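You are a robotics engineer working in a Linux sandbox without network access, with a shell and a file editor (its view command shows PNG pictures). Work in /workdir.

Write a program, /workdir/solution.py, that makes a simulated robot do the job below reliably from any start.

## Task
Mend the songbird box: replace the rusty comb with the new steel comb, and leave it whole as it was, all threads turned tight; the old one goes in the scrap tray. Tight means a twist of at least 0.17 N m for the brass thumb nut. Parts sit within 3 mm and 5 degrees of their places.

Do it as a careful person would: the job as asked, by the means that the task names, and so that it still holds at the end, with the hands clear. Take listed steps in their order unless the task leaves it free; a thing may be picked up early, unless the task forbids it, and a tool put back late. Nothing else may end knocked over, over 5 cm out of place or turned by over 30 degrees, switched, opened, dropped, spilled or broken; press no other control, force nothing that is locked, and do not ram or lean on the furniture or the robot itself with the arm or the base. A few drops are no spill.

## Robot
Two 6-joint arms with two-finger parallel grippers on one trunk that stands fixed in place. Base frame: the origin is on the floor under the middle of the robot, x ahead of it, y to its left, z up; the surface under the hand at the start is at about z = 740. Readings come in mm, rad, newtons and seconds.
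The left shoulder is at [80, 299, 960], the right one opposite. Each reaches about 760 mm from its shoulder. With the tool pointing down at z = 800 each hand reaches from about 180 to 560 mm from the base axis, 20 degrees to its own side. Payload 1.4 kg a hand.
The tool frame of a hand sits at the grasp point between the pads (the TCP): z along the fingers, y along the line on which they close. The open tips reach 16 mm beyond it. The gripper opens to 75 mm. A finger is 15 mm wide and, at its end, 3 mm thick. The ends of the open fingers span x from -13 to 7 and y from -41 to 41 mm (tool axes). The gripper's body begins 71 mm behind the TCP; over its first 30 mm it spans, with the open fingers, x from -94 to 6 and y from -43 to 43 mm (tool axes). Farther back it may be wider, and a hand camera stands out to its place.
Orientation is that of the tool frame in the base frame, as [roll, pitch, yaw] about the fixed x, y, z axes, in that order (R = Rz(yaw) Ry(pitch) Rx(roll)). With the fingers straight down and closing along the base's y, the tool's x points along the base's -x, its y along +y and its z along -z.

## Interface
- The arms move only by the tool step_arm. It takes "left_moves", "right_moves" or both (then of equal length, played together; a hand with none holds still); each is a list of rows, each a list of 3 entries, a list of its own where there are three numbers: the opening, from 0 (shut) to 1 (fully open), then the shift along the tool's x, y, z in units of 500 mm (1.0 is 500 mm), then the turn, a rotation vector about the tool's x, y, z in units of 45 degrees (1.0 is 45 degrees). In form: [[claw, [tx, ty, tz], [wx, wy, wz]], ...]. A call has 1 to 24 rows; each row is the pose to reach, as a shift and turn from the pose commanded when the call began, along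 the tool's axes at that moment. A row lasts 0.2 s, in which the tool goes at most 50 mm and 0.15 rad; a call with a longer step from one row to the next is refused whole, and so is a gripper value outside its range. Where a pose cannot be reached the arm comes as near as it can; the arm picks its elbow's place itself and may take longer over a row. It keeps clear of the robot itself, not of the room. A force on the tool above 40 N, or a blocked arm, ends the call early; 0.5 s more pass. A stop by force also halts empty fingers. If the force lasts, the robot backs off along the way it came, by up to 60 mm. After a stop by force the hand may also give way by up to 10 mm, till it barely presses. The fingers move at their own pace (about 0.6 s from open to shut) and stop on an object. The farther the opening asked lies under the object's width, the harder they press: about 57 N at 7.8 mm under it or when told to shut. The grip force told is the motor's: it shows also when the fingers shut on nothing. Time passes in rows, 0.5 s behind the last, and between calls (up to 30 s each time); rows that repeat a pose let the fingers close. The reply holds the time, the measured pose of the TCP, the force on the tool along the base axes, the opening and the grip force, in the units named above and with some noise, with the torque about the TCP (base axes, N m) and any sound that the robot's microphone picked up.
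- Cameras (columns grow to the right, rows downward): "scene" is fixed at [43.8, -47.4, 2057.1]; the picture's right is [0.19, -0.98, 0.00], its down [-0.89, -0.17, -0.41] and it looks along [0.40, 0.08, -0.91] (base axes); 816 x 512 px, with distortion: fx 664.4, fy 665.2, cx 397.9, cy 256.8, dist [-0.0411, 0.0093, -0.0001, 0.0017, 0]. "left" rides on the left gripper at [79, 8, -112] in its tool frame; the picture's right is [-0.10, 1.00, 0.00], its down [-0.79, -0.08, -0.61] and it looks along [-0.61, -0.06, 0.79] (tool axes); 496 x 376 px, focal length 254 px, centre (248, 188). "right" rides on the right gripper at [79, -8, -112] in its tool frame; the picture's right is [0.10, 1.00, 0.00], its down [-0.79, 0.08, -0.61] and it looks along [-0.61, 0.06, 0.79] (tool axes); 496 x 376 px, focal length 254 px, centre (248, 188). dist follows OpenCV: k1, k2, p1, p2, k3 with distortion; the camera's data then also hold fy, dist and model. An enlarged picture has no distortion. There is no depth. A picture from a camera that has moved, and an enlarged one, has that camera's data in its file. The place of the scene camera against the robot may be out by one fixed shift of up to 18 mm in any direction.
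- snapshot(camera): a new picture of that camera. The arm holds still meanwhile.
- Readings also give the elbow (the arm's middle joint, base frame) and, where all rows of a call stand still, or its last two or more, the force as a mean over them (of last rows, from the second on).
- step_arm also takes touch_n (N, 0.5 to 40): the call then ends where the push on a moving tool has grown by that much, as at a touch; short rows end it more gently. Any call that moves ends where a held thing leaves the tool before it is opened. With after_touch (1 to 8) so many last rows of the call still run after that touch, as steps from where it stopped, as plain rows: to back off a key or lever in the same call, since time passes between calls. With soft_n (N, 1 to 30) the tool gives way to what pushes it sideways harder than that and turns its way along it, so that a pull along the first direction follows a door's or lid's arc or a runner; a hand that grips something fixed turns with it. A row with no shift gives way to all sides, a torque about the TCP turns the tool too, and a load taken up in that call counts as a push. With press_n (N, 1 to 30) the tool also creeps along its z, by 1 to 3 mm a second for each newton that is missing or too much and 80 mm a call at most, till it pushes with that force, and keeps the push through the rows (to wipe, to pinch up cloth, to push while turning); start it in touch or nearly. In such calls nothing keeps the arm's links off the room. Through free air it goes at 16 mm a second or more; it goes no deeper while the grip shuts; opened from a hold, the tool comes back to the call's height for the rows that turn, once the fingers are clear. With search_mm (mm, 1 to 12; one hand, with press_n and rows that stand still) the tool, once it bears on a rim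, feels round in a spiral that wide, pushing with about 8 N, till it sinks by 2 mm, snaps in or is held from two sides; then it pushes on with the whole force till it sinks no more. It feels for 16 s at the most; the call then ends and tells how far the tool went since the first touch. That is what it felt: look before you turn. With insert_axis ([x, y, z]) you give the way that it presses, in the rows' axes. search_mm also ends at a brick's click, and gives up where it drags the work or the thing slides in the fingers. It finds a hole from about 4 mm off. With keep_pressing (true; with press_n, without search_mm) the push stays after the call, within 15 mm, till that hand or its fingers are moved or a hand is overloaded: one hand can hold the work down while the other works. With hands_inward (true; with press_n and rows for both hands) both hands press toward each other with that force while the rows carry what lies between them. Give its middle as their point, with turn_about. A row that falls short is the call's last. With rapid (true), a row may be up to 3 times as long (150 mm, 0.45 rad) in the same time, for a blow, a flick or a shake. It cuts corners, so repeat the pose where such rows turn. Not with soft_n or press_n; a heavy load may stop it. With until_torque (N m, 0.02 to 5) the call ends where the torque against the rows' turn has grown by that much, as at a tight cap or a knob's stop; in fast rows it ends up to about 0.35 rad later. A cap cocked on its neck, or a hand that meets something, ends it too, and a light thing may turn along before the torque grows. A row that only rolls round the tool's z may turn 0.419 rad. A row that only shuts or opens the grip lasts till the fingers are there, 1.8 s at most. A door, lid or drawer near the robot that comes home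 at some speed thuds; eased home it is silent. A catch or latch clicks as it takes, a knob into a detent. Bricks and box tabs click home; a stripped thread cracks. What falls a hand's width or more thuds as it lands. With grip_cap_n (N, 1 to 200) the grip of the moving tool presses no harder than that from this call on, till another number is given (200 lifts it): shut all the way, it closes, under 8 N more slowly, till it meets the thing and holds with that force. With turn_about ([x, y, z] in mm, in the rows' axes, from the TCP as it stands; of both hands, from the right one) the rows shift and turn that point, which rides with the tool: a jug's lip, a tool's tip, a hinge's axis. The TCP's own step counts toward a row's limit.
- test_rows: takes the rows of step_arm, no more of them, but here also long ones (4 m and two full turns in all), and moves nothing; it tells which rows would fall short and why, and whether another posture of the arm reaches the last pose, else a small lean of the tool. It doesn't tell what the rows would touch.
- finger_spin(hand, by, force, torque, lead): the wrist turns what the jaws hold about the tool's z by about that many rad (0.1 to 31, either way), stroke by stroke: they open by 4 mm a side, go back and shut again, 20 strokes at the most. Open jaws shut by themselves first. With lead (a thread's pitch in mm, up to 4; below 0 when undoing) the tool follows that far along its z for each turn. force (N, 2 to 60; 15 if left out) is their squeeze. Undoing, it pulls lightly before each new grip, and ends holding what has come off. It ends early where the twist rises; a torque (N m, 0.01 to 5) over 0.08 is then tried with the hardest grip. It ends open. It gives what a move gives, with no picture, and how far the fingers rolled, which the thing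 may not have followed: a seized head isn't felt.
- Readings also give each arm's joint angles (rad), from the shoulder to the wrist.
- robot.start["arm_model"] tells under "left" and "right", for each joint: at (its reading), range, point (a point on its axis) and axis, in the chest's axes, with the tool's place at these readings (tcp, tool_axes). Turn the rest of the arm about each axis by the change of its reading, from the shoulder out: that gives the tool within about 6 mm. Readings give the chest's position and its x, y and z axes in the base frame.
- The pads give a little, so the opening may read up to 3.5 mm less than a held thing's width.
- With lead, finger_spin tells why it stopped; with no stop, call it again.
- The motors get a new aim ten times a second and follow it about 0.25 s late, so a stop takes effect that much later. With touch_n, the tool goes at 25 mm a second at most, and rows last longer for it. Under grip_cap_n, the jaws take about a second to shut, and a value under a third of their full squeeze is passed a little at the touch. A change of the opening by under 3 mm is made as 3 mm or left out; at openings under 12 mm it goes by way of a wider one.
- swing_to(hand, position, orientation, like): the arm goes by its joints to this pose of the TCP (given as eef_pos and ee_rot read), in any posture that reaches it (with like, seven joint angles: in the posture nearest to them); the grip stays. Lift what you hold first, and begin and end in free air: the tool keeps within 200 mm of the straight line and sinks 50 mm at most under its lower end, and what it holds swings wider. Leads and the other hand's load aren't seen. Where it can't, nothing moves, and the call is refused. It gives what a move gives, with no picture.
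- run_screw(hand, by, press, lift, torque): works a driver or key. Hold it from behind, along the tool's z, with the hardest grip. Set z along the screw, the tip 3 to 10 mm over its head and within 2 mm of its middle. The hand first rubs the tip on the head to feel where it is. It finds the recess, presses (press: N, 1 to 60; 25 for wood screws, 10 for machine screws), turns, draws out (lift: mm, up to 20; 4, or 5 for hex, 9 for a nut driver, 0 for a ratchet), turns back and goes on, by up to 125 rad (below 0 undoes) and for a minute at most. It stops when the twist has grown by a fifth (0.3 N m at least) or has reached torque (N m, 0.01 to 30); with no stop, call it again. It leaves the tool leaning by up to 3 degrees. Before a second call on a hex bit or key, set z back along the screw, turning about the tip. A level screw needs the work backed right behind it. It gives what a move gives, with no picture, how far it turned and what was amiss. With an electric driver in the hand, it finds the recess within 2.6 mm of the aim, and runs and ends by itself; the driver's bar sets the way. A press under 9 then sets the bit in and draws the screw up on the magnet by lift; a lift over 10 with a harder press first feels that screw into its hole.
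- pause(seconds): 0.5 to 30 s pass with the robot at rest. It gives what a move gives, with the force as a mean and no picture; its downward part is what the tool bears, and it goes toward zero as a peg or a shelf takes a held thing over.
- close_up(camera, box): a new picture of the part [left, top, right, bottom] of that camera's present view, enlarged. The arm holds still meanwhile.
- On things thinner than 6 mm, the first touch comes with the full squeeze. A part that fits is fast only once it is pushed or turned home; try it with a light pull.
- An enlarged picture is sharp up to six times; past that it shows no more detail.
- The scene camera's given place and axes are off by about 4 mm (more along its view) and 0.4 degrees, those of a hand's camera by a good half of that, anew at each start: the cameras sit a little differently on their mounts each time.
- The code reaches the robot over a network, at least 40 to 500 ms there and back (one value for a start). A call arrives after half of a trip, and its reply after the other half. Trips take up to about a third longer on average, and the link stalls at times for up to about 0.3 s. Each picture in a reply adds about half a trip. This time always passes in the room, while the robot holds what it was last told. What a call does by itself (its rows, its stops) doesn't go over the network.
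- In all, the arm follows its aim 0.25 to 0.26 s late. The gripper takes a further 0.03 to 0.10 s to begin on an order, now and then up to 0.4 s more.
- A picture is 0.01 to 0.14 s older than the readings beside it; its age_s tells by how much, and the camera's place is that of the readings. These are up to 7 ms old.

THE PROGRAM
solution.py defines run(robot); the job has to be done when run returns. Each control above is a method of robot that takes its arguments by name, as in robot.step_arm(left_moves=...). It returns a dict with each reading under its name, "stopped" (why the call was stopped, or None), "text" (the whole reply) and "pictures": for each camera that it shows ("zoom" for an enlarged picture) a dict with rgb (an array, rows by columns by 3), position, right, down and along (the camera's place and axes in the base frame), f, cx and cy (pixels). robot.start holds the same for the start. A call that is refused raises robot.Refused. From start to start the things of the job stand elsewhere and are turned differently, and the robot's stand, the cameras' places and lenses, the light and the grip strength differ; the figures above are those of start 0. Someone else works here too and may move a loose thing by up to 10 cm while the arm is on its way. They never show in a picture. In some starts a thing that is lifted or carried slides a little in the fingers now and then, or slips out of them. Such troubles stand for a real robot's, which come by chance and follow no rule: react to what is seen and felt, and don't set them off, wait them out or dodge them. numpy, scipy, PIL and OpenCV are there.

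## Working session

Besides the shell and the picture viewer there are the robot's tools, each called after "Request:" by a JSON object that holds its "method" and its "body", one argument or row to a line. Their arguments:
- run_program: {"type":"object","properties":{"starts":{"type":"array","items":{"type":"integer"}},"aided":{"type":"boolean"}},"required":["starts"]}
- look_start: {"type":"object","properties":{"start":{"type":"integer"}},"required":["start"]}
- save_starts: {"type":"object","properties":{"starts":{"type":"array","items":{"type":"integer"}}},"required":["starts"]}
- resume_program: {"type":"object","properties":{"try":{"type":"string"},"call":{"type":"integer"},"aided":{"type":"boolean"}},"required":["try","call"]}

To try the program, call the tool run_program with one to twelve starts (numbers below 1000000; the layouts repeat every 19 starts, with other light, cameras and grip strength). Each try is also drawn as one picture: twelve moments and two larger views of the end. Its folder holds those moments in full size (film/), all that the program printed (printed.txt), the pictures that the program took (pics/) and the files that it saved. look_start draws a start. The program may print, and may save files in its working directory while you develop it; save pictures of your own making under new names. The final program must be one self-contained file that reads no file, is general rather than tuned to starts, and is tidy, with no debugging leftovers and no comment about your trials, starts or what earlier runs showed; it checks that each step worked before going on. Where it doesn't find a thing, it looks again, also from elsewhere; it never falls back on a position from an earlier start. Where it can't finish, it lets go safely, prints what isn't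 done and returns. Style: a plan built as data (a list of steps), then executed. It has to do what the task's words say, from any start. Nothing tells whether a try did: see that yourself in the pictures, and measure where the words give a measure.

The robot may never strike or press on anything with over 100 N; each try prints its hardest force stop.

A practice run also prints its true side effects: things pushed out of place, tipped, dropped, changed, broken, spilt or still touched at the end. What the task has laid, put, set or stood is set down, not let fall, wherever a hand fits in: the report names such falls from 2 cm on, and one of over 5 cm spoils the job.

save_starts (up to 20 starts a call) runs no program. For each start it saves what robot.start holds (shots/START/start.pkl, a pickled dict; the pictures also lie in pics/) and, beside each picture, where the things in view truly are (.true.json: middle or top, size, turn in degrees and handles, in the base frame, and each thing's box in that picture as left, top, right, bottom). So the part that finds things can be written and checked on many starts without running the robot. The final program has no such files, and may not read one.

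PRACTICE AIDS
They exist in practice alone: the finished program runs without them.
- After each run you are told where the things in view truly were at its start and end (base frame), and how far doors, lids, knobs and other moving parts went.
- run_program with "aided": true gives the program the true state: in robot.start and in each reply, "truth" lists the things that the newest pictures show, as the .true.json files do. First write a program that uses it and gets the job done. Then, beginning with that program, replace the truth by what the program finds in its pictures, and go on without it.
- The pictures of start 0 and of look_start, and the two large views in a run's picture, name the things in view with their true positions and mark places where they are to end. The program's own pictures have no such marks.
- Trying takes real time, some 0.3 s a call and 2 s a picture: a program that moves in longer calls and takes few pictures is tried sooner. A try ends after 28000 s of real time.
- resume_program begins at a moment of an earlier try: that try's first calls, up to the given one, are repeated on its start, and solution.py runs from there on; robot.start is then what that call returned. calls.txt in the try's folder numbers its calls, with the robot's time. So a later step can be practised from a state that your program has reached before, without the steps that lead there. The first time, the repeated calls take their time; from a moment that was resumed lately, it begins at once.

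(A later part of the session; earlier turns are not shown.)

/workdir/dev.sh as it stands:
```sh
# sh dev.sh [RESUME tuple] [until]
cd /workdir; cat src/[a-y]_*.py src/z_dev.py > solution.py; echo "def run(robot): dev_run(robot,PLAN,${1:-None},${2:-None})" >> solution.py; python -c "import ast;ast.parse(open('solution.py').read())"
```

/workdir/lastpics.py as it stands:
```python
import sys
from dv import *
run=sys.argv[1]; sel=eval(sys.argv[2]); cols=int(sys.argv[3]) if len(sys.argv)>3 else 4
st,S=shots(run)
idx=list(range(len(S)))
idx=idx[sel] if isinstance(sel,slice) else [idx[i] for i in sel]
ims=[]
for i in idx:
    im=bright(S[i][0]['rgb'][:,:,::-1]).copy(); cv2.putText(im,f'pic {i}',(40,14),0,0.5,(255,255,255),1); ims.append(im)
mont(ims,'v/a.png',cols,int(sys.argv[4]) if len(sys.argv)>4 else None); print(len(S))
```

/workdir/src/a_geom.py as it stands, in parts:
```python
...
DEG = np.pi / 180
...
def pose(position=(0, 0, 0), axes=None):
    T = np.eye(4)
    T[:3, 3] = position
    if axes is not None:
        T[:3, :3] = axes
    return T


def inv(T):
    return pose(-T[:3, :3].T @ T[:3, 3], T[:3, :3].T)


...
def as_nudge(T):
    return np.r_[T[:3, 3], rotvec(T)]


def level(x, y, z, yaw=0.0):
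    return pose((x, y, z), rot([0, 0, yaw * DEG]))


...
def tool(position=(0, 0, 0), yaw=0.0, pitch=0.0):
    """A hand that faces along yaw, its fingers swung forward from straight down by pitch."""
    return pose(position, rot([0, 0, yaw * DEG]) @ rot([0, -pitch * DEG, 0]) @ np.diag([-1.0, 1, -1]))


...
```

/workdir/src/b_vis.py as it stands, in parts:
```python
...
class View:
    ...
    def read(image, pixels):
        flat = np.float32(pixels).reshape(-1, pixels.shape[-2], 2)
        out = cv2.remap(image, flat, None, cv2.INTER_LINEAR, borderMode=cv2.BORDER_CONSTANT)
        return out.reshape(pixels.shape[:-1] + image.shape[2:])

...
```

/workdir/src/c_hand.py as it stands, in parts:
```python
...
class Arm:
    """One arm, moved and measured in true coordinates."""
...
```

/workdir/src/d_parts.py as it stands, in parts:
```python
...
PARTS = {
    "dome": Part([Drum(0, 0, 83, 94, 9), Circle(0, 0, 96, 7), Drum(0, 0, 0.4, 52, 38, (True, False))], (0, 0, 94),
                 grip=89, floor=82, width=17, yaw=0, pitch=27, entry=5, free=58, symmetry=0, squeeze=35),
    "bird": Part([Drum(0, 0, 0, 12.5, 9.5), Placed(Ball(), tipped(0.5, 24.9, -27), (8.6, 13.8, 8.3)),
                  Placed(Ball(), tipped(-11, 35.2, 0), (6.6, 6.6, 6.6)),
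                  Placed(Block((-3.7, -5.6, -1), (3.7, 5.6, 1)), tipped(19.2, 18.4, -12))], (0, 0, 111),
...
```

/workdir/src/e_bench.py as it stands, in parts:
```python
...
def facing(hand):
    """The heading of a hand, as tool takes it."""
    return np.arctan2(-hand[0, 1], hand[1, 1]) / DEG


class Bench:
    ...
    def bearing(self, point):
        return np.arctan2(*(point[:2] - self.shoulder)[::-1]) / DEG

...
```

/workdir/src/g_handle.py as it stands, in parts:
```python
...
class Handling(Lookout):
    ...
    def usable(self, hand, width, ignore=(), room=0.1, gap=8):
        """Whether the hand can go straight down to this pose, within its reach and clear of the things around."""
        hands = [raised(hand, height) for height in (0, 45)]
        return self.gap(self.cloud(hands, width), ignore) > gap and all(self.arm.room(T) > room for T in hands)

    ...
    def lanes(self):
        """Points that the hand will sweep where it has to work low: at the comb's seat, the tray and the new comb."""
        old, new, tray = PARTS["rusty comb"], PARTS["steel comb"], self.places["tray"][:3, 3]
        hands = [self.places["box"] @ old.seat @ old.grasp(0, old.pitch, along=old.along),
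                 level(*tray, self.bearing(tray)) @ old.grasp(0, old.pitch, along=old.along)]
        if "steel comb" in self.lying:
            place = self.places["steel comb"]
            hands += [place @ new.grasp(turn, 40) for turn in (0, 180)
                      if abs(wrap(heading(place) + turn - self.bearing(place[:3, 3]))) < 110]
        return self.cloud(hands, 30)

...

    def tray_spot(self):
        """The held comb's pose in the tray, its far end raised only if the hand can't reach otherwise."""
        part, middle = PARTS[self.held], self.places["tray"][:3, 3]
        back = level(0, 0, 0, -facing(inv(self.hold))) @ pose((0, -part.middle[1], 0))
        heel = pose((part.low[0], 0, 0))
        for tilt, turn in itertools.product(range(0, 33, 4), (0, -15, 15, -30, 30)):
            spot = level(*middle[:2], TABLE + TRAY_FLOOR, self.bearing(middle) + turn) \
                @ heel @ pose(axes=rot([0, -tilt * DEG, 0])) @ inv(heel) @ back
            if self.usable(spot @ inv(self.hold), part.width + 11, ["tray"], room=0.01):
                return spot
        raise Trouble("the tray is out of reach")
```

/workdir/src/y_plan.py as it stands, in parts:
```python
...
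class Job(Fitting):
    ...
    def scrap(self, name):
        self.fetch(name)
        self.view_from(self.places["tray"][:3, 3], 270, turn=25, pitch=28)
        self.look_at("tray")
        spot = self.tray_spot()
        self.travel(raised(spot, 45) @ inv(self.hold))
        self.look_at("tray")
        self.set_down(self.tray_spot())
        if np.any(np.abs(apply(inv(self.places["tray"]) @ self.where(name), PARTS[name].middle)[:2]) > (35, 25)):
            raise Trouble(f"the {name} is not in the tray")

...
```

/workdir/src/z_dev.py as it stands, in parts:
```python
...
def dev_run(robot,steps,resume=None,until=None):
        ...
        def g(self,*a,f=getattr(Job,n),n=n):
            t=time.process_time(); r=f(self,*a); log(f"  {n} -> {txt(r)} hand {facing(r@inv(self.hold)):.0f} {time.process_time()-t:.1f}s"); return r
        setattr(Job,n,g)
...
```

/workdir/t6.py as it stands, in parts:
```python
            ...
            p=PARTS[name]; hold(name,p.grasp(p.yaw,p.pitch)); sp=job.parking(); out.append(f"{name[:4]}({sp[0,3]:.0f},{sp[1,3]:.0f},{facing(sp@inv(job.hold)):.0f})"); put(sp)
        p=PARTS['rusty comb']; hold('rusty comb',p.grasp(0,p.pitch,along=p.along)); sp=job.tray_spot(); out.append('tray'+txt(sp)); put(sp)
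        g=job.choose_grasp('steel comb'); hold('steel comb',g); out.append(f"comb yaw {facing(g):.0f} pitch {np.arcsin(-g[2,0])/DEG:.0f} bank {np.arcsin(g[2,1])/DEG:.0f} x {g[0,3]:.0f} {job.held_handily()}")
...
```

```bash
cd /workdir && python - <<'E'
import re
p='src/g_handle.py'; s=open(p).read()
s=s.replace('''        old, new, tray = PARTS["rusty comb"], PARTS["steel comb"], self.places["tray"][:3, 3]
        hands = [self.places["box"] @ old.seat @ old.grasp(0, old.pitch, along=old.along),
                 level(*tray, self.bearing(tray)) @ old.grasp(0, old.pitch, along=old.along)]
''','''        old, new = PARTS["rusty comb"], PARTS["steel comb"]
        grasp = old.grasp(0, old.pitch, along=old.along)
        hands = [self.places["box"] @ old.seat @ grasp]
        if "rusty comb" in self.seated:
            hands += [self.tray_spot(inv(grasp)) @ grasp @ pose((0, side, 0)) for side in (-12, 12)]
''')
s=s.replace('''    def tray_spot(self):
        """The held comb's pose in the tray, its far end raised only if the hand can't reach otherwise."""
        part, middle = PARTS[self.held], self.places["tray"][:3, 3]
        back = level(0, 0, 0, -facing(inv(self.hold))) @ pose((0, -part.middle[1], 0))
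''','''    def tray_spot(self, hold):
        """The old comb's pose in the tray, its far end raised only if the hand can't reach otherwise."""
        part, middle = PARTS["rusty comb"], self.places["tray"][:3, 3]
        back = level(0, 0, 0, -facing(inv(hold))) @ pose((0, -part.middle[1], 0))
''')
s=s.replace('''if self.usable(spot @ inv(self.hold), part.width + 11, ["tray"], room=0.01):''','''if self.usable(spot @ inv(hold), part.width + 11, ["tray"], room=0.01):''')
open(p,'w').write(s)
p='src/y_plan.py'; s=open(p).read()
s=s.replace('self.tray_spot()','self.tray_spot(self.hold)')
open(p,'w').write(s)
p='t6.py'; s=open(p).read()
s=s.replace('job.tray_spot()','job.tray_spot(job.hold)')
open(p,'w').write(s)
p='src/z_dev.py'; s=open(p).read()
s=s.replace('''hand {facing(r@inv(self.hold)):.0f} ''','''hand {facing(r@inv(self.hold if n=='parking' else a[0])):.0f} ''')
open(p,'w').write(s)
E
time python t6.py "range(19)"
```

```text
0 (530,190 dome(350,150,-27) bird(400,270,-5) cove(375,420,21) near(450,0,-8) far (375,-30,-46) bar(275,270,22) tray(598,-6,744,-31|0) comb yaw -0 pitch 30 bank 0 x -7 False (275,30,740,-51|0) 1s
1 (530,140 dome(350,90,-36) bird(400,210,-15) cove(375,360,11) near(400,-30,16) far (300,-30,-54) bar(250,180,-32) tray(613,-34,744,-17|0) comb yaw 180 pitch 30 bank 0 x 7 False (250,330,740,-81|0) 1s
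2 (530,140 dome(350,90,-36) bird(400,210,-15) cove(275,270,-8) near(425,300,-60) far (400,-30,16) bar(300,-30,-54) tray(606,-58,744,-19|0) comb yaw -0 pitch 22 bank 0 x -5 True 1s
3 (530,140 dome(350,90,-36) bird(400,210,-15) cove(450,360,9) near(300,240,-14) far (400,-30,16) bar(250,180,-32) tray(608,-60,744,-19|0) comb yaw -0 pitch -0 bank -8 x 0 False (275,-30,740,-57|0) 1s
4 (480,190 dome(325,150,0) bird(350,270,-6) cove(300,420,27) near(375,30,-11) far (425,-30,-42) bar(275,0,-54) tray(569,-10,744,-17|0) comb yaw 180 pitch 15 bank 0 x 3 False (450,420,740,107|0) 1s
5 (480,190 dome(300,120,-37) bird(350,240,-12) cove(425,420,18) near(300,330,7) far (425,-30,-72) bar(325,-30,-21) tray(555,-1,744,-17|0) comb yaw -0 pitch 30 bank 0 x -7 False (250,510,740,48|0) 1s
6 (530,140 dome(350,90,-36) bird(400,210,-15) cove(400,360,10) near(425,-30,-102) far (300,-30,-54) bar(275,240,-16) tray(626,-24,744,-16|0) comb yaw 180 pitch 15 bank 0 x 3 False (250,360,740,108|0) 2s
7 (530,140 dome(350,90,-36) bird(400,210,-15) cove(275,270,-8) near(450,-30,20) far (425,300,-60) bar(300,-30,-54) tray(590,-55,744,-20|0) comb yaw -0 pitch 22 bank 0 x -5 True 1s
8 (530,140 dome(350,90,-36) bird(400,210,-15) cove(400,360,10) near(400,-30,16) far (300,-30,-54) bar(275,240,-16) tray(609,-54,744,-19|0) comb yaw -0 pitch 30 bank 0 x -7 False (400,540,740,35|0) 1s
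9 (480,240 dome(300,180,-27) bird(350,330,6) cove(400,480,28) near(425,60,-3) far (275,390,23) bar(450,-30,-40) tray(569,68,744,-11|0) comb yaw 180 pitch 42 bank 0 x 10 False (325,30,740,-136|0) 3s
10 (530,140 dome(350,90,-36) bird(400,210,-15) cove(275,270,-8) near(450,300,-60) far (400,-30,16) bar(300,-30,-54) tray(605,-64,744,-20|0) comb yaw 180 pitch 15 bank 0 x 3 False (450,420,740,107|0) 1s
11 (530,190 dome(350,150,-27) bird(400,270,-5) cove(350,420,22) near(450,0,-8) far (375,-30,-46) bar(275,30,-51) tray(599,-14,744,-31|0) comb yaw 180 pitch 30 bank 0 x 7 False (450,540,740,122|0) 1s
12 (480,240 dome(300,180,-27) bird(350,330,6) cove(400,480,28) near(425,60,-3) far (275,390,23) bar(400,-30,-44) tray(563,31,744,-29|0) comb yaw 180 pitch 30 bank 0 x 7 False (325,30,740,-136|0) 2s
13 (530,140 dome(350,90,-36) bird(400,210,-15) cove(400,360,10) near(400,-30,16) far (300,-30,-54) bar(275,240,-16) tray(609,-62,744,-19|0) comb yaw -0 pitch 15 bank 0 x -3 True 1s
14 (530,190 dome(350,150,-27) bird(400,270,-5) cove(450,420,17) near(325,330,6) far (400,-30,-44) bar(300,30,-48) tray(610,12,744,-14|0) comb yaw -0 pitch 30 bank 0 x -7 False (250,-30,740,-60|0) 1s
15 (530,190 dome(350,150,-27) bird(400,270,-5) cove(375,420,21) near(450,0,-8) far (375,-30,-46) bar(275,270,22) tray(624,26,744,-12|0) comb yaw 180 pitch 15 bank 0 x 3 False (250,360,740,-72|0) 2s
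16 (480,190 dome(300,120,-37) bird(350,240,-12) cove(325,420,24) near(400,-30,-14) far (250,240,13) bar(275,0,-24) tray(550,-7,744,-18|0) comb yaw -0 pitch 15 bank 0 x -3 True 1s
17 (530,190 dome(350,150,-27) bird(400,270,-5) cove(425,420,18) near(450,0,-8) far (300,300,-0) bar(375,-30,-46) tray(614,-15,744,-31|0) comb yaw 180 pitch 42 bank 0 x 10 False (250,-30,740,30|0) 1s
18 (530,190 dome(350,150,-27) bird(400,270,-5) cove(425,420,18) near(300,300,-0) far (400,-30,-44) bar(300,30,-48) tray(618,-12,744,-15|0) comb yaw 180 pitch 15 bank -8 x 3 False (275,420,740,119|0) 2s
real	0m25.404s
user	0m24.798s
sys	0m0.125s
```

```bash
cd /workdir && sh dev.sh
```

```text
(no output)
```

Request:
{"method": "run_program", "body": {
  "starts": [100,101]
}}

```text
start 100: the program ran to its end; ended at 577 s after 269 calls; force stops 0; side effects: wm nut1 is still touched; picture: runs/019_start100/film.png
truly, at the start (base frame, mm): songbird box middle [480.0, 190.0, 800.0], turned -90.0 degrees; steel comb middle [610.0, 407.0, 752.0], turned -10.0 degrees; walnut cover middle [480.0, 190.0, 808.0], turned -90.0 degrees; clear dome middle [480.0, 190.0, 882.0], turned -90.0 degrees; yellow bird middle [480.0, 194.0, 871.0], turned -90.0 degrees; scrap tray top [551.0, -12.0, 744.0], turned -86.0 degrees; scrap tray middle [551.0, -12.0, 751.0], turned -86.0 degrees; spares board middle [572.0, 435.0, 746.0], turned -102.0 degrees
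truly, at the end (base frame, mm): songbird box middle [480.0, 190.0, 800.0], turned -90.0 degrees; steel comb middle [610.0, 407.0, 752.0], turned -10.0 degrees; clamp bar middle [480.0, 247.0, 798.0], turned -90.0 degrees; walnut cover middle [401.0, 417.0, 782.0], turned -70.0 degrees; clear dome middle [303.0, 122.0, 788.0], turned -127.0 degrees; brass thumb nut middle [405.0, -29.0, 747.0], turned -87.0 degrees; brass thumb nut middle [307.0, 401.0, 985.0], turned -79.0 degrees; yellow bird middle [325.0, 240.0, 760.0], turned -12.0 degrees; rusty comb middle [480.0, 235.0, 787.0], turned -90.0 degrees; scrap tray top [551.0, -12.0, 744.0], turned -86.0 degrees; spares board middle [572.0, 435.0, 746.0], turned -102.0 degrees
take the far nut off: the arm was stopped: stopped in row 8 (left hand): the held thing left the tool; the commanded pose is now the measured one
take the far nut off: something is in the way of the far nut
take the far nut off: something is in the way of the far nut
take the far nut off: something is in the way of the far nut
take the far nut off: something is in the way of the far nut
NOT DONE take the far nut off

start 101: the program ran to its end; ended at 600 s after 293 calls; force stops 0; side effects: wm bar is still touched; picture: runs/019_start101/film.png
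truly, at the start (base frame, mm): songbird box middle [530.0, 140.0, 800.0], turned -90.0 degrees; steel comb middle [581.0, 341.0, 752.0], turned 143.0 degrees; walnut cover middle [530.0, 140.0, 808.0], turned -90.0 degrees; clear dome middle [530.0, 140.0, 882.0], turned -90.0 degrees; yellow bird middle [530.0, 144.0, 871.0], turned -90.0 degrees; scrap tray top [623.0, -35.0, 744.0], turned -90.0 degrees; scrap tray middle [623.0, -35.0, 751.0], turned -90.0 degrees; spares board middle [617.0, 374.0, 746.0], turned -98.0 degrees
truly, at the end (base frame, mm): songbird box middle [530.0, 140.0, 800.0], turned -90.0 degrees; steel comb middle [581.0, 341.0, 752.0], turned 143.0 degrees; clamp bar middle [313.0, 402.0, 983.0], turned -90.0 degrees; walnut cover middle [286.0, 361.0, 782.0], turned -73.0 degrees; clear dome middle [366.0, 92.0, 788.0], turned -125.0 degrees; brass thumb nut middle [462.0, 300.0, 747.0], turned -128.0 degrees; brass thumb nut middle [463.0, -28.0, 747.0], turned 19.0 degrees; yellow bird middle [385.0, 212.0, 760.0], turned -15.0 degrees; rusty comb middle [530.0, 184.0, 787.0], turned -90.0 degrees; scrap tray top [623.0, -35.0, 744.0], turned -90.0 degrees; spares board middle [617.0, 374.0, 746.0], turned -98.0 degrees
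take the bar off: something is in the way of the bar
take the bar off: something is in the way of the bar
take the bar off: something is in the way of the bar
take the bar off: something is in the way of the bar
take the bar off: something is in the way of the bar
NOT DONE take the bar off
```

```bash
cd /workdir; ls runs/019_start100; cat runs/019_start100/dbg.txt | cut -c1-210 | head -330 | grep -v '^#' | head -150
```

```text
calls.txt
ck_0.pkl
ck_1.pkl
ck_2.pkl
ck_3.pkl
ck_4.pkl
ck_5.pkl
ck_6.pkl
ck_7.pkl
ck_8.pkl
ck_8r214.pkl
ck_8r248.pkl
ck_8r253.pkl
ck_8r258.pkl
dbg.txt
film
film.png
fits.pkl
log.pkl
pics
printed.txt
solution.py
== step 0 at call 0 real 0s cpu 0s: get the arms and the hand's camera ready
  learn_camera None fit0 pic[0, 1] share=0.80 n=463 d=[-0.5   0.    1.33 -0.24 -0.13  0.  ]
== step 1 at call 6 real 11s cpu 1s: find the box
    guess (488,179,740,-7|0) -> (486,184,744,-2|1) 0.66 657
    guess (480,178,740,0|0) -> (485,182,741,-1|1) 0.70 518
  sight box fit1 pic[4] share=0.75 n=518 d=[-0.04 -0.04  0.99 -0.52 -0.58 -0.02]
  sight box fit2 pic[5] share=0.72 n=438 d=[ 1.82  0.77  0.35 -0.48 -0.88  0.11]
  sight box fit3 pic[6] share=0.65 n=402 d=[ 0.67 -0.49  0.19 -0.17 -0.09 -0.07]
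  sight box fit4 pic[7] share=0.73 n=446 d=[-0.07 -0.31  0.36 -0.07 -0.34 -0.12]
== step 2 at call 17 real 40s cpu 4s: find the tray
    guess (563,431,740,-14|0) -> (560,423,739,-12|0) 0.33 228
    guess (556,446,740,76|0) -> (554,447,741,77|0) 0.34 228
    guess (556,424,740,-83|0) -> (549,415,740,-102|0) 0.34 231
    guess (586,409,740,-42|0) -> (566,429,738,-26|0) 0.14 224
    guess (730,368,740,7|0) -> (734,370,741,10|0) 0.28 205
    guess (723,361,740,-76|0) -> (725,359,740,-80|0) 0.26 216
    guess (723,301,740,-90|0) -> (720,337,739,-93|0) 0.33 219
    guess (738,324,740,-7|0) -> (731,327,738,-3|0) 0.38 207
    guess (541,-14,740,7|0) -> (547,-12,739,4|0) 0.64 231
    guess (548,-11,740,0|0) -> (547,-13,741,4|0) 0.71 199
  sight tray fit5 pic[12] share=0.85 n=199 d=[ 0.01 -0.01  0.53 -0.09  0.18  0.01]
== step 3 at call 24 real 56s cpu 5s: find the steel comb
    guess (599,411,746,81|0) -> (599,412,746,80|1) 0.68 338
    guess (596,413,746,81|0) -> (595,412,746,80|1) 0.72 342
  sight steel comb fit6 pic[15] share=0.78 n=342 d=[ 0.   -0.03 -0.03 -0.01  0.01 -0.01]
== step 4 at call 29 real 75s cpu 9s: take the dome off
  sight box fit7 pic[16, 17] share=0.78 n=483 d=[ 0.61  0.77  0.99  0.14 -0.06 -0.04]
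  sight box fit8 pic[18, 19] share=0.73 n=524 d=[-0.52  0.71 -0.23  0.02  0.15  0.03]
  sight box fit9 pic[20, 21] share=0.70 n=578 d=[ 0.18  0.12 -0.2   0.03  0.03  0.04]
  inspect dome fit10 pic[22] share=0.76 n=140 d=[-1.04 -0.39  0.31 -0.09  0.25  0.  ]
  tray_spot -> (552,-2,744,-18|0) hand -18 0.0s
  tray_spot -> (552,-2,744,-18|0) hand -18 0.0s
  parking -> (300,120,740,-37|0) hand -37 0.1s
  inspect dome fit11 pic[23] share=0.72 n=140 d=[-0.07 -0.08  0.2  -0.03  0.02  0.  ]
  lower [] -> 1.523867932498547
  sight dome fit12 pic[24] share=0.63 n=137 d=[-0.7  -0.57  1.45 -0.12  0.    0.06]
== step 5 at call 52 real 130s cpu 11s: take the bird off
  sight box fit13 pic[25, 26] share=0.65 n=1351 d=[-0.05 -0.66  0.1  -0.15 -0.23 -0.04]
  sight box fit14 pic[27, 28] share=0.62 n=1522 d=[-0.18 -0.1  -0.12  0.02  0.01 -0.06]
  sight box fit15 pic[29, 30] share=0.62 n=1493 d=[ 0.46 -0.52  0.15  0.05 -0.1   0.08]
  inspect bird fit16 pic[31] share=0.61 n=222 d=[ 0.06  0.15 -0.12 -0.04 -0.06 -0.11]
  tray_spot -> (551,-1,744,-18|0) hand -18 0.0s
  tray_spot -> (551,-1,744,-18|0) hand -18 0.0s
  parking -> (325,240,740,77|0) hand -13 0.1s
  inspect bird fit17 pic[32] share=0.61 n=223 d=[-0.11  0.03 -0.06  0.07 -0.07 -0.35]
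  lower [] -> 0.1310122443213686
  sight bird fit18 pic[33] share=0.64 n=253 d=[ 0.37  1.15  0.34 -0.08 -0.05  0.26]
== step 6 at call 75 real 200s cpu 13s: take the cover off
  sight box fit19 pic[34, 35] share=0.66 n=1319 d=[ 0.16 -0.58 -0.38 -0.04 -0.02 -0.15]
  sight box fit20 pic[36, 37] share=0.61 n=1325 d=[-0.01  0.78  0.19  0.07  0.01 -0.01]
  sight box fit21 pic[38, 39] share=0.61 n=1345 d=[ 0.06 -0.01  0.26  0.04 -0.04  0.07]
  inspect cover fit22 pic[40] share=0.70 n=644 d=[-0.31  0.07 -0.19  0.19  0.11  0.16]
  tray_spot -> (552,-2,744,-18|0) hand -18 0.0s
  tray_spot -> (552,-2,744,-18|0) hand -18 0.0s
  parking -> (400,420,740,20|0) hand 19 0.2s
  inspect cover fit23 pic[41] share=0.71 n=645 d=[ 0.08  0.02  0.15  0.08 -0.1   0.06]
  lower [] -> -0.6276415315186341
  sight cover fit24 pic[42] share=0.65 n=623 d=[ 0.57 -0.16  0.09  0.28 -0.16  0.16]
== step 7 at call 98 real 263s cpu 16s: take the near nut off
  sight box fit25 pic[43, 44] share=0.69 n=2197 d=[-0.71  0.06 -0.2   0.04 -0.18 -0.07]
  sight box fit26 pic[45, 46] share=0.68 n=2067 d=[ 0.44  0.77  0.13  0.04 -0.08  0.1 ]
  sight box fit27 pic[47, 48] share=0.65 n=1940 d=[ 0.27  0.46 -0.18  0.09  0.05  0.03]
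  sight box fit28 pic[49, 50] share=0.63 n=1533 d=[-1.76 -0.27 -0.18  0.14 -0.03 -0.27]
    gauge near nut share 0.62 n 298 [-0.09 -0.09  0.31  0.02  0.01 -0.  ]
    nut height 0.31
  sight box fit29 pic[51, 52] share=0.65 n=1798 d=[-1.01 -1.13 -0.31  0.01 -0.02 -0.09]
    gauge near nut share 0.54 n 296 [ 0.02  0.12 -0.63 -0.02  0.   -0.  ]
    nut height -0.32
  sight box fit30 pic[53, 54] share=0.67 n=1798 d=[-0.42 -0.86  0.09 -0.05 -0.05 -0.13]
    gauge near nut share 0.54 n 296 [ 0.03  0.1   0.01 -0.02  0.   -0.  ]
    nut height 0.12
  sight box fit31 pic[55, 56] share=0.65 n=1801 d=[-0.64 -0.65  0.05 -0.01 -0.04 -0.06]
    gauge near nut share 0.53 n 298 [-0.05  0.12 -0.02 -0.01 -0.   -0.  ]
    nut height 1.36
  sight box fit32 pic[57, 58] share=0.65 n=1804 d=[-0.41 -0.69 -0.31 -0.   -0.08 -0.03]
    gauge near nut share 0.53 n 298 [-0.08  0.1  -0.09 -0.01 -0.   -0.  ]
    nut height 2.54
  sight box fit33 pic[59, 60] share=0.66 n=1782 d=[-0.68 -0.33 -0.14 -0.07  0.1  -0.02]
    gauge near nut share 0.52 n 297 [-0.04  0.1   0.09 -0.01  0.   -0.  ]
    nut height 3.90
  sight box fit34 pic[61, 62] share=0.67 n=1802 d=[-0.37 -0.01 -0.26 -0.   -0.02 -0.02]
    gauge near nut share 0.56 n 296 [ 0.    0.1  -0.01 -0.01 -0.   -0.  ]
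    nut height 4.31
  inspect near nut fit35 pic[63] share=0.87 n=211 d=[ 0.04 -0.86  0.95  0.65  0.   -0.  ]
  tray_spot -> (551,-2,744,-18|0) hand -18 0.0s
  tray_spot -> (551,-2,744,-18|0) hand -18 0.0s
  parking -> (400,-30,740,-104|0) hand -14 0.2s
  inspect near nut fit36 pic[64] share=0.88 n=217 d=[ 0.07  0.43 -2.46  2.87 -0.2   0.  ]
  lower [] -> 2.316573533478959
  sight near nut fit37 pic[65] share=0.79 n=251 d=[ 0.61 -0.33  3.41  0.25 -0.16 -0.04]
== step 8 at call 162 real 539s cpu 24s: take the far nut off
  sight box fit38 pic[66, 67] share=0.67 n=1585 d=[-0.67  0.96 -0.59  0.15  0.04 -0.04]
  sight box fit39 pic[68, 69] share=0.70 n=1841 d=[ 0.27  0.92 -0.35  0.04 -0.07  0.02]
  sight box fit40 pic[70, 71] share=0.68 n=1899 d=[-0.06  0.04 -0.07  0.03  0.   -0.01]
  sight box fit41 pic[72, 73] share=0.57 n=1394 d=[ 0.92  1.13 -0.64  0.55  0.02  0.28]
    gauge far nut share 0.71 n 297 [-0.13  0.06  0.14 -0.03  0.    0.  ]
    nut height 0.14
  sight box fit42 pic[74, 75] share=0.61 n=1781 d=[-0.16  0.28 -0.1   0.13 -0.16 -0.04]
    gauge far nut share 0.53 n 297 [-0.02  0.11 -0.76 -0.02  0.   -0.  ]
    nut height -0.62
  sight box fit43 pic[76, 77] share=0.62 n=1787 d=[ 0.44  1.03  0.37  0.04 -0.22  0.18]
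    gauge far nut share 0.52 n 300 [-0.07  0.1  -0.09 -0.01  0.01 -0.  ]
    nut height -0.29
  sight box fit44 pic[78, 79] share=0.60 n=1797 d=[ 0.66  0.35  0.06  0.05 -0.35  0.05]
    gauge far nut share 0.51 n 298 [ 0.12  0.05 -0.23 -0.01  0.01 -0.  ]
    nut height 0.75
  sight box fit45 pic[80, 81] share=0.59 n=1770 d=[-0.17  1.02 -0.32  0.01  0.24 -0.15]
    gauge far nut share 0.51 n 298 [-0.08  0.08  0.3  -0.   -0.   -0.  ]
    nut height 2.32
  sight box fit46 pic[82, 83] share=0.55 n=1780 d=[ 0.19 -0.38 -0.05 -0.09 -0.32 -0.11]
    gauge far nut share 0.55 n 297 [ 0.12  0.04  0.21 -0.01  0.01 -0.  ]
    nut height 3.80
  sight box fit47 pic[84, 85] share=0.56 n=1765 d=[ 0.18  0.44 -0.03  0.01 -0.33 -0.09]
    gauge far nut share 0.54 n 297 [ 0.11  0.09 -0.3  -0.01  0.01 -0.  ]
    nut height 4.34
!! TROUBLE take the far nut off the arm was stopped: stopped in row 8 (left hand): the held thing left the tool; the commanded pose is now the measured one
== step 8r214 at call 214 real 750s cpu 31s: recover
  sight box fit48 pic[86, 87] share=0.63 n=1661 d=[-0.7   0.1   0.14  0.01 -0.09 -0.22]
  sight box fit49 pic[88, 89] share=0.63 n=1843 d=[-0.08  0.21 -0.49  0.04 -0.01  0.03]
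  sight box fit50 pic[90, 91] share=0.60 n=1907 d=[-0.12  0.04 -0.23  0.04 -0.01 -0.02]
  sight box fit51 pic[92, 93] share=0.50 n=1313 d=[-0.69  0.55  0.05 -0.09 -0.01  0.16]
    gauge far nut share 0.74 n 260 [ 0.12 -0.11 -0.14  0.02  0.01 -0.  ]
    nut height 4.20
  sight box fit52 pic[94, 95] share=0.60 n=1799 d=[-0.74  0.12  0.07  0.13 -0.06 -0.03]
    gauge far nut share 0.54 n 283 [-0.09  0.12 -0.64 -0.01 -0.   -0.  ]
    nut height 3.56
  sight box fit53 pic[96, 97] share=0.59 n=1804 d=[-0.78  0.35 -0.1  -0.03 -0.03  0.04]
    gauge far nut share 0.56 n 287 [-0.31  0.14  0.59 -0.02 -0.01 -0.  ]
    nut height 4.57
  inspect far nut fit54 pic[98] share=0.93 n=211 d=[0.07 0.33 0.99 0.06 0.04 0.  ]
  tray_spot -> (551,-0,744,-18|0) hand -18 0.0s
  tray_spot -> (551,-0,744,-18|0) hand -18 0.0s
  parking -> (250,360,740,-73|0) hand 17 0.2s
  inspect far nut fit55 pic[99] share=0.88 n=210 d=[-0.07 -0.79  0.79  0.08  0.03 -0.  ]
  lower [] -> 20.947418105032625
!! TROUBLE take the far nut off something is in the way of the far nut
== step 8r248 at call 248 real 841s cpu 36s: recover
  tray_spot -> (551,-0,744,-18|0) hand -18 0.0s
  tray_spot -> (551,-0,744,-18|0) hand -18 0.0s
  parking -> (250,330,740,-81|0) hand 9 0.2s
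  inspect far nut fit56 pic[100] share=0.47 n=211 d=[ 0.   -0.02  0.03  0.04 -0.    0.  ]
  lower [] -> 22.815604708951014
!! TROUBLE take the far nut off something is in the way of the far nut
== step 8r253 at call 253 real 855s cpu 37s: recover
  tray_spot -> (551,-0,744,-18|0) hand -18 0.0s
  tray_spot -> (551,-0,744,-18|0) hand -18 0.0s
  parking -> (250,330,740,-81|0) hand 9 0.2s
  inspect far nut fit57 pic[101] share=0.86 n=211 d=[-0.02 -0.06  0.04 -0.08 -0.04 -0.  ]
  lower [] -> 22.76172666363766
!! TROUBLE take the far nut off something is in the way of the far nut
```

```bash
cd /workdir && grep -n '^#' runs/019_start100/dbg.txt | sed -n '1,400p' | cut -c1-230 | awk -F'#' '{split($2,a," "); if ((a[1]>=205 && a[1]<=215) || (a[1]>=236 && a[1]<=254) || (a[1]>=150&&a[1]<=162)) print}'; echo; tail -42 runs/019_start101/dbg.txt | head -30 | cut -c1-200
```

```text
170:#150 13r  t=323 p=[452.3, 242.3, 826.3] F=[-1.3, 1.3, 0.8] Tz=0.0 w=22.9 
171:#151 5r  t=325 p=[450.0, 242.7, 834.6] F=[-1.1, 0.1, -1.9] Tz=0.02 w=22.9 
172:#152 3r  t=326 p=[451.2, 242.5, 846.9] F=[-0.3, 0.6, -0.7] Tz=0.02 w=22.9 
177:#154 24r  t=334 p=[402.2, -32.5, 903.4] F=[0.0, 0.7, 0.2] Tz=0.01 w=22.9 
178:#155 4r  t=335 p=[402.6, -34.8, 787.2] F=[-0.6, -0.6, -0.5] Tz=0.03 w=22.9 
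180:#157 2r  t=338 p=[402.2, -34.5, 770.4] F=[1.6, -2.9, -0.3] Tz=0.08 w=22.9 
181:#158 6r  t=340 p=[402.9, -35.0, 763.1] F=[0.3, -0.8, 5.1] Tz=0.02 w=22.9 
183:#159 3r  t=342 p=[402.7, -35.1, 763.4] F=[-3.0, 3.1, 0.9] Tz=0.02 w=22.9 
184:#160 3r  t=344 p=[403.0, -35.4, 763.6] F=[0.4, -0.2, -0.1] Tz=0.0 w=34.9 
185:#161 5r  t=346 p=[401.8, -34.8, 783.4] F=[1.0, -0.4, -0.9] Tz=-0.01 w=34.9 
235:#207 13r  t=458 p=[506.3, 242.4, 826.7] F=[-3.6, 0.6, 0.1] Tz=-0.06 w=23.1 
236:#208 11r  t=462 p=[508.2, 245.0, 827.3] F=[-1.6, 0.6, 0.0] Tz=0.0 w=34.2 
237:#209 13r  t=466 p=[506.6, 241.9, 827.4] F=[-4.8, 0.5, -0.2] Tz=-0.07 w=23.1 
238:#210 5r  t=468 p=[505.3, 241.9, 834.0] F=[-1.2, 0.4, -2.0] Tz=-0.01 w=23.1 
239:#211 11r  t=471 p=[510.2, 245.0, 828.0] F=[1.4, 0.8, 1.0] Tz=0.01 w=34.0 
243:#214 13r  t=477 p=[527.7, 242.6, 832.1] F=[-0.2, -0.3, -0.4] Tz=0.02 w=0.0 stopped in row 8 (left hand): the held thing left the tool; the commanded pose is now the measured one
246:#215 2r  t=478 p=[525.9, 242.8, 831.7] F=[-0.5, -0.1, 0.0] Tz=-0.01 w=0.0 
266:#236 13r  t=514 p=[504.7, 243.4, 826.5] F=[-1.1, 0.3, -0.2] Tz=0.0 w=23.7 
267:#237 11r  t=518 p=[504.7, 245.0, 825.9] F=[-7.7, 0.9, -1.4] Tz=-0.03 w=34.9 
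271:#240 13r  t=524 p=[505.5, 243.6, 826.8] F=[4.8, 0.1, 0.3] Tz=-0.04 w=23.3 
272:#241 5r  t=526 p=[501.0, 243.7, 835.4] F=[-2.2, 0.3, -0.7] Tz=0.0 w=23.3 
273:#242 3r  t=527 p=[499.5, 244.8, 846.3] F=[4.8, -0.8, -2.6] Tz=0.06 w=23.3 
278:#244 24r  t=535 p=[251.3, 362.4, 787.8] F=[-0.4, -0.9, 3.4] Tz=0.01 w=23.3 
279:#245 1r  t=536 p=[250.9, 362.3, 787.3] F=[0.0, -0.2, 0.4] Tz=-0.01 w=23.3 
281:#247 3r  t=538 p=[250.6, 362.6, 777.2] F=[-0.1, 0.3, 0.2] Tz=0.02 w=23.3 left hand out of reach, approached as far as the arm can: row 3 (row 3: the arm would meet the robot's body; short by 8.0 mm and 0.0 rad)
282:#248 10r  t=540 p=[250.6, 362.6, 777.2] F=[-0.5, 0.2, 0.3] Tz=0.01 w=23.3 left hand out of reach, approached as far as the arm can: row 1 (row 1: the arm would meet the robot's body; short by 3.0 mm and 0.0 rad)
286:#249 5r  t=542 p=[247.6, 361.4, 800.6] F=[-0.5, -0.4, -1.1] Tz=0.01 w=23.3 
290:#250 6r  t=544 p=[253.3, 328.7, 780.3] F=[-0.4, 0.7, 0.3] Tz=-0.03 w=23.3 
292:#252 3r  t=546 p=[253.3, 328.9, 779.1] F=[-0.7, -0.1, -0.7] Tz=0.03 w=23.3 left hand out of reach, approached as far as the arm can: row 1 (row 1: the arm would meet the robot's body; short by 4.0 mm and 0.0 rad)
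293:#253 10r  t=548 p=[253.3, 328.9, 779.2] F=[-0.3, -0.4, 0.0] Tz=0.02 w=23.3 left hand out of reach, approached as far as the arm can: row 1 (row 1: the arm would meet the robot's body; short by 3.0 mm and 0.0 rad)
297:#254 5r  t=550 p=[252.7, 329.0, 802.5] F=[0.8, -0.4, -1.0] Tz=0.02 w=23.3 

#273 6r  t=566 p=[258.6, 175.8, 819.2] F=[0.3, 0.2, -2.0] Tz=-0.03 w=15.2 
  tray_spot -> (588,367,744,6|0) hand 6 0.0s
  tray_spot -> (588,367,744,6|0) hand 6 0.0s
  parking -> (250,180,740,-32|0) hand -32 0.2s
#274 6r  t=568 p=[259.5, 175.1, 786.3] F=[-0.6, -0.3, 0.4] Tz=0.04 w=15.2 
  inspect bar fit56 pic[112] share=0.80 n=137 d=[ 0.78 -0.7  -0.81 -0.27 -0.58 -0.1 ]
#276 3r  t=570 p=[259.5, 175.1, 786.3] F=[0.3, 1.1, -0.4] Tz=0.01 w=15.2 left hand out of reach, approached as far as the arm can: row 1 (row 1: the arm would meet the robot's body; short by 5.0 mm an
#277 11r  t=572 p=[259.5, 175.2, 786.3] F=[0.5, -0.3, -0.3] Tz=-0.01 w=15.2 left hand out of reach, approached as far as the arm can: row 1 (row 1: the arm would meet the robot's body; short by 4.0 mm
  lower [] -> 24.74048350308442
!! TROUBLE take the bar off something is in the way of the bar
== step 9r277 at call 277 real 902s cpu 50s: recover
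#278 6r  t=574 p=[257.9, 176.1, 818.8] F=[-0.2, 0.2, -2.0] Tz=0.0 w=15.2 
  tray_spot -> (588,367,744,6|0) hand 6 0.0s
  tray_spot -> (588,367,744,6|0) hand 6 0.0s
  parking -> (250,180,740,-32|0) hand -32 0.2s
#279 6r  t=576 p=[258.3, 177.7, 786.8] F=[-0.1, -0.5, 0.4] Tz=0.0 w=15.2 
  inspect bar fit57 pic[113] share=0.80 n=132 d=[ 1.66 -0.11 -1.77 -0.35 -1.26 -0.19]
#281 2r  t=578 p=[258.4, 177.7, 785.5] F=[-0.5, 0.8, 0.8] Tz=0.03 w=15.2 left hand out of reach, approached as far as the arm can: row 1 (row 1: the arm would meet the robot's body; short by 7.0 mm an
#282 10r  t=579 p=[258.4, 177.6, 785.5] F=[0.2, -0.2, 0.1] Tz=0.03 w=15.2 left hand out of reach, approached as far as the arm can: row 1 (row 1: the arm would meet the robot's body; short by 4.0 mm a
  lower [] -> 22.06058606028057
!! TROUBLE take the bar off something is in the way of the bar
== step 9r282 at call 282 real 912s cpu 50s: recover
#283 6r  t=581 p=[257.1, 176.9, 818.6] F=[-0.7, 0.1, -1.7] Tz=-0.04 w=15.2 
  tray_spot -> (588,367,744,6|0) hand 6 0.0s
  tray_spot -> (588,367,744,6|0) hand 6 0.0s
  parking -> (250,180,740,-33|0) hand -32 0.2s
#284 6r  t=584 p=[258.2, 175.2, 790.4] F=[0.2, 0.1, 0.4] Tz=0.01 w=15.2 
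  inspect bar fit58 pic[114] share=0.80 n=140 d=[-0.    0.03  0.01  0.01  0.02  0.06]
#286 3r  t=586 p=[257.3, 176.0, 782.6] F=[-0.4, 0.0, -1.3] Tz=0.02 w=15.2 left hand out of reach, approached as far as the arm can: row 2 (row 2: the arm would meet the robot's body; short by 5.0 mm a
#287 9r  t=587 p=[257.8, 176.2, 781.7] F=[-3.0, 1.3, 0.4] Tz=0.05 w=15.2 left hand out of reach, approached as far as the arm can: row 1 (row 1: the arm would meet the robot's body; short by 4.0 mm an
```

```bash
cd /workdir && grep -v '^#' runs/019_start101/dbg.txt | cut -c1-170 | sed -n '1,42p'; python lastpics.py 019_start101 "range(8,20)" 4 400; grep -l test_rows runs/*/calls.txt | head
```

```text
== step 0 at call 0 real 0s cpu 0s: get the arms and the hand's camera ready
  learn_camera None fit0 pic[0, 1] share=0.75 n=454 d=[-0.22 -0.08  0.73 -0.01 -0.03 -0.05]
== step 1 at call 6 real 10s cpu 1s: find the box
    guess (558,128,740,-7|0) -> (546,137,755,-0|2) 0.58 647
    guess (558,128,740,21|0) -> (546,137,755,-0|3) 0.57 648
    guess (549,128,740,-62|0) -> (549,133,752,-67|2) 0.32 638
    guess (549,128,740,-35|0) -> (551,128,750,-25|1) 0.33 575
    guess (540,131,740,0|0) -> (544,128,748,-0|3) 0.72 517
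  sight box fit1 pic[4] share=0.76 n=517 d=[ 0.11 -0.01  8.36 -1.17 -2.5   0.01]
  sight box fit2 pic[5] share=0.73 n=440 d=[ 1.78  1.66 -0.2  -0.28 -0.64  0.19]
  sight box fit3 pic[6] share=0.67 n=422 d=[-0.05 -0.69  1.42 -0.35  0.12 -0.07]
  sight box fit4 pic[7] share=0.66 n=456 d=[ 0.6  -0.3   0.77 -0.08 -0.29 -0.03]
== step 2 at call 17 real 41s cpu 4s: find the tray
    guess (593,353,740,83|0) -> (578,351,747,81|1) 0.39 222
    guess (600,368,740,0|0) -> (594,364,737,-8|0) 0.32 243
    guess (623,287,740,62|0) -> (631,274,742,76|0) 0.24 203
    guess (608,287,740,-35|0) -> (637,302,744,-38|0) 0.17 233
    guess (590,353,740,83|0) -> (578,351,747,81|1) 0.42 237
    guess (604,368,740,0|0) -> (597,365,735,-8|0) 0.31 260
    guess (612,294,740,62|0) -> (630,275,743,76|0) 0.24 216
    guess (590,346,740,-28|0) -> (588,366,735,-8|1) 0.32 263
    guess (745,324,740,-83|0) -> (749,309,742,-96|0) 0.35 221
    guess (745,339,740,7|0) -> (755,335,743,6|0) 0.26 209
    guess (745,301,740,48|0) -> (747,279,741,35|0) 0.15 253
    guess (745,339,740,-55|0) -> (758,350,745,-61|0) 0.17 251
    guess (586,353,740,76|0) -> (597,354,736,82|1) 0.33 225
    guess (600,368,740,-7|0) -> (594,364,737,-8|0) 0.30 260
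    guess (623,287,740,62|0) -> (632,274,741,76|0) 0.24 216
    guess (637,361,740,-14|0) -> (638,371,740,-6|0) 0.32 245
    guess (619,283,740,62|0) -> (630,274,743,76|0) 0.22 226
    guess (627,268,740,-28|0) -> (629,264,740,-14|0) 0.24 214
    guess (627,312,740,35|0) -> (637,314,741,51|0) 0.19 262
    guess (627,297,740,-55|0) -> (641,304,742,-38|0) 0.15 260
    guess (530,368,740,69|0) -> (548,374,743,54|0) 0.13 204
    guess (456,331,740,-7|0) -> (460,336,741,-9|0) 0.13 167
    guess (463,339,740,83|0) -> (470,337,741,81|0) 0.12 199
    guess (530,383,740,-42|0) -> (539,376,741,-38|0) 0.18 205
    guess (602,375,740,-7|0) -> (601,370,739,-9|0) 0.39 193
    guess (595,367,740,83|0) -> (589,361,743,81|0) 0.42 203
    guess (587,352,740,-21|0) -> (601,370,739,-9|0) 0.39 193
    guess (572,352,740,55|0) -> (589,361,742,81|1) 0.38 203
  sight tray fit5 pic[15] share=0.50 n=203 d=[ 0.01 -0.05  2.57 -0.47 -0.15 -0.02]
116
```

View /workdir/v/a.png

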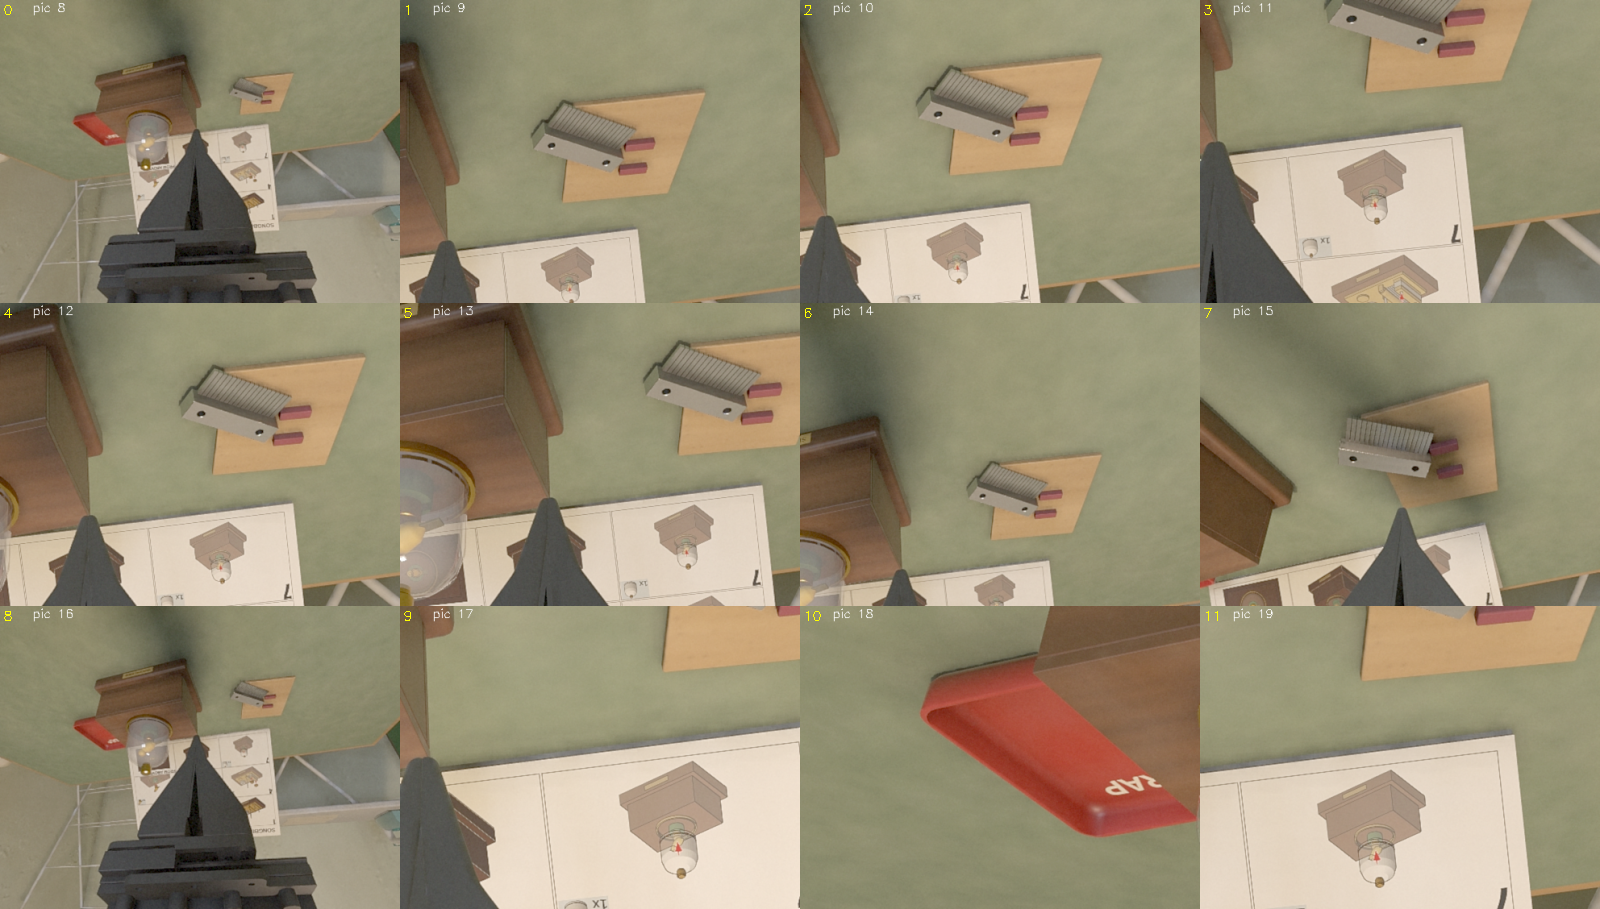

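```bash
cd /workdir && cat > e7.py <<'E'
def run(robot):
    import pickle
    arm=Arm(robot,'left'); out=[]
    for y,yaw,pitch,z in itertools.product((-30,150,300,450,600),(-90,-45,0,45,90),(0,15,36),(752,800,880)):
        xs=list(range(360,179,-12))
        rows=[]
        for x in xs:
            v=as_nudge(inv(arm.aim)@tool((x,y,z),yaw,pitch)); rows.append([1.0,list(v[:3]/500),list(v[3:]/(45*DEG))])
        try: r=robot.test_rows(left_moves=rows); t=r['text']
        except robot.Refused as e: t='REFUSED '+str(e)
        out.append((y,yaw,pitch,z,xs,t))
    pickle.dump(out,open('rows.pkl','wb')); print(out[0][-1][:900]); print(out[100][-1][:900]); print(list(r))
E
cat src/a_geom.py src/b_vis.py src/c_hand.py e7.py > solution.py
```

```text
(no output)
```

Request:
{"method": "run_program", "body": {
  "starts": [0]
}}

```text
start 0: the program ran to its end; ended at 41 s after 225 calls; force stops 0; side effects: none; picture: runs/020_start0/film.png
truly, at the start (base frame, mm): songbird box middle [530.0, 190.0, 800.0], turned -90.0 degrees; steel comb middle [621.0, 390.0, 752.0], turned -130.0 degrees; walnut cover middle [530.0, 190.0, 808.0], turned -90.0 degrees; clear dome middle [530.0, 190.0, 882.0], turned -90.0 degrees; yellow bird middle [530.0, 194.0, 871.0], turned -90.0 degrees; scrap tray top [592.0, -16.0, 744.0], turned -95.0 degrees; scrap tray middle [592.0, -16.0, 751.0], turned -95.0 degrees
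truly, at the end (base frame, mm): songbird box middle [530.0, 190.0, 800.0], turned -90.0 degrees; steel comb middle [621.0, 390.0, 752.0], turned -130.0 degrees; walnut cover middle [530.0, 190.0, 808.0], turned -90.0 degrees; clear dome middle [530.0, 190.0, 882.0], turned -90.0 degrees; yellow bird middle [530.0, 194.0, 871.0], turned -90.0 degrees; scrap tray top [592.0, -16.0, 744.0], turned -95.0 degrees; scrap tray middle [592.0, -16.0, 751.0], turned -95.0 degrees
left hand would fall short: row 13, 14, 15, 16 (row 13: the arm would meet the robot's body; short by 13.0 mm and 0.0 rad; no clear posture reaches the last pose from here)
left hand would fall short: row 14, 15, 16 (row 14: the arm would meet the robot's body; short by 10.0 mm and 0.0 rad; no clear posture reaches the last pose from here)
['stopped', 'text', 'every row is in reach', 'pictures']
```

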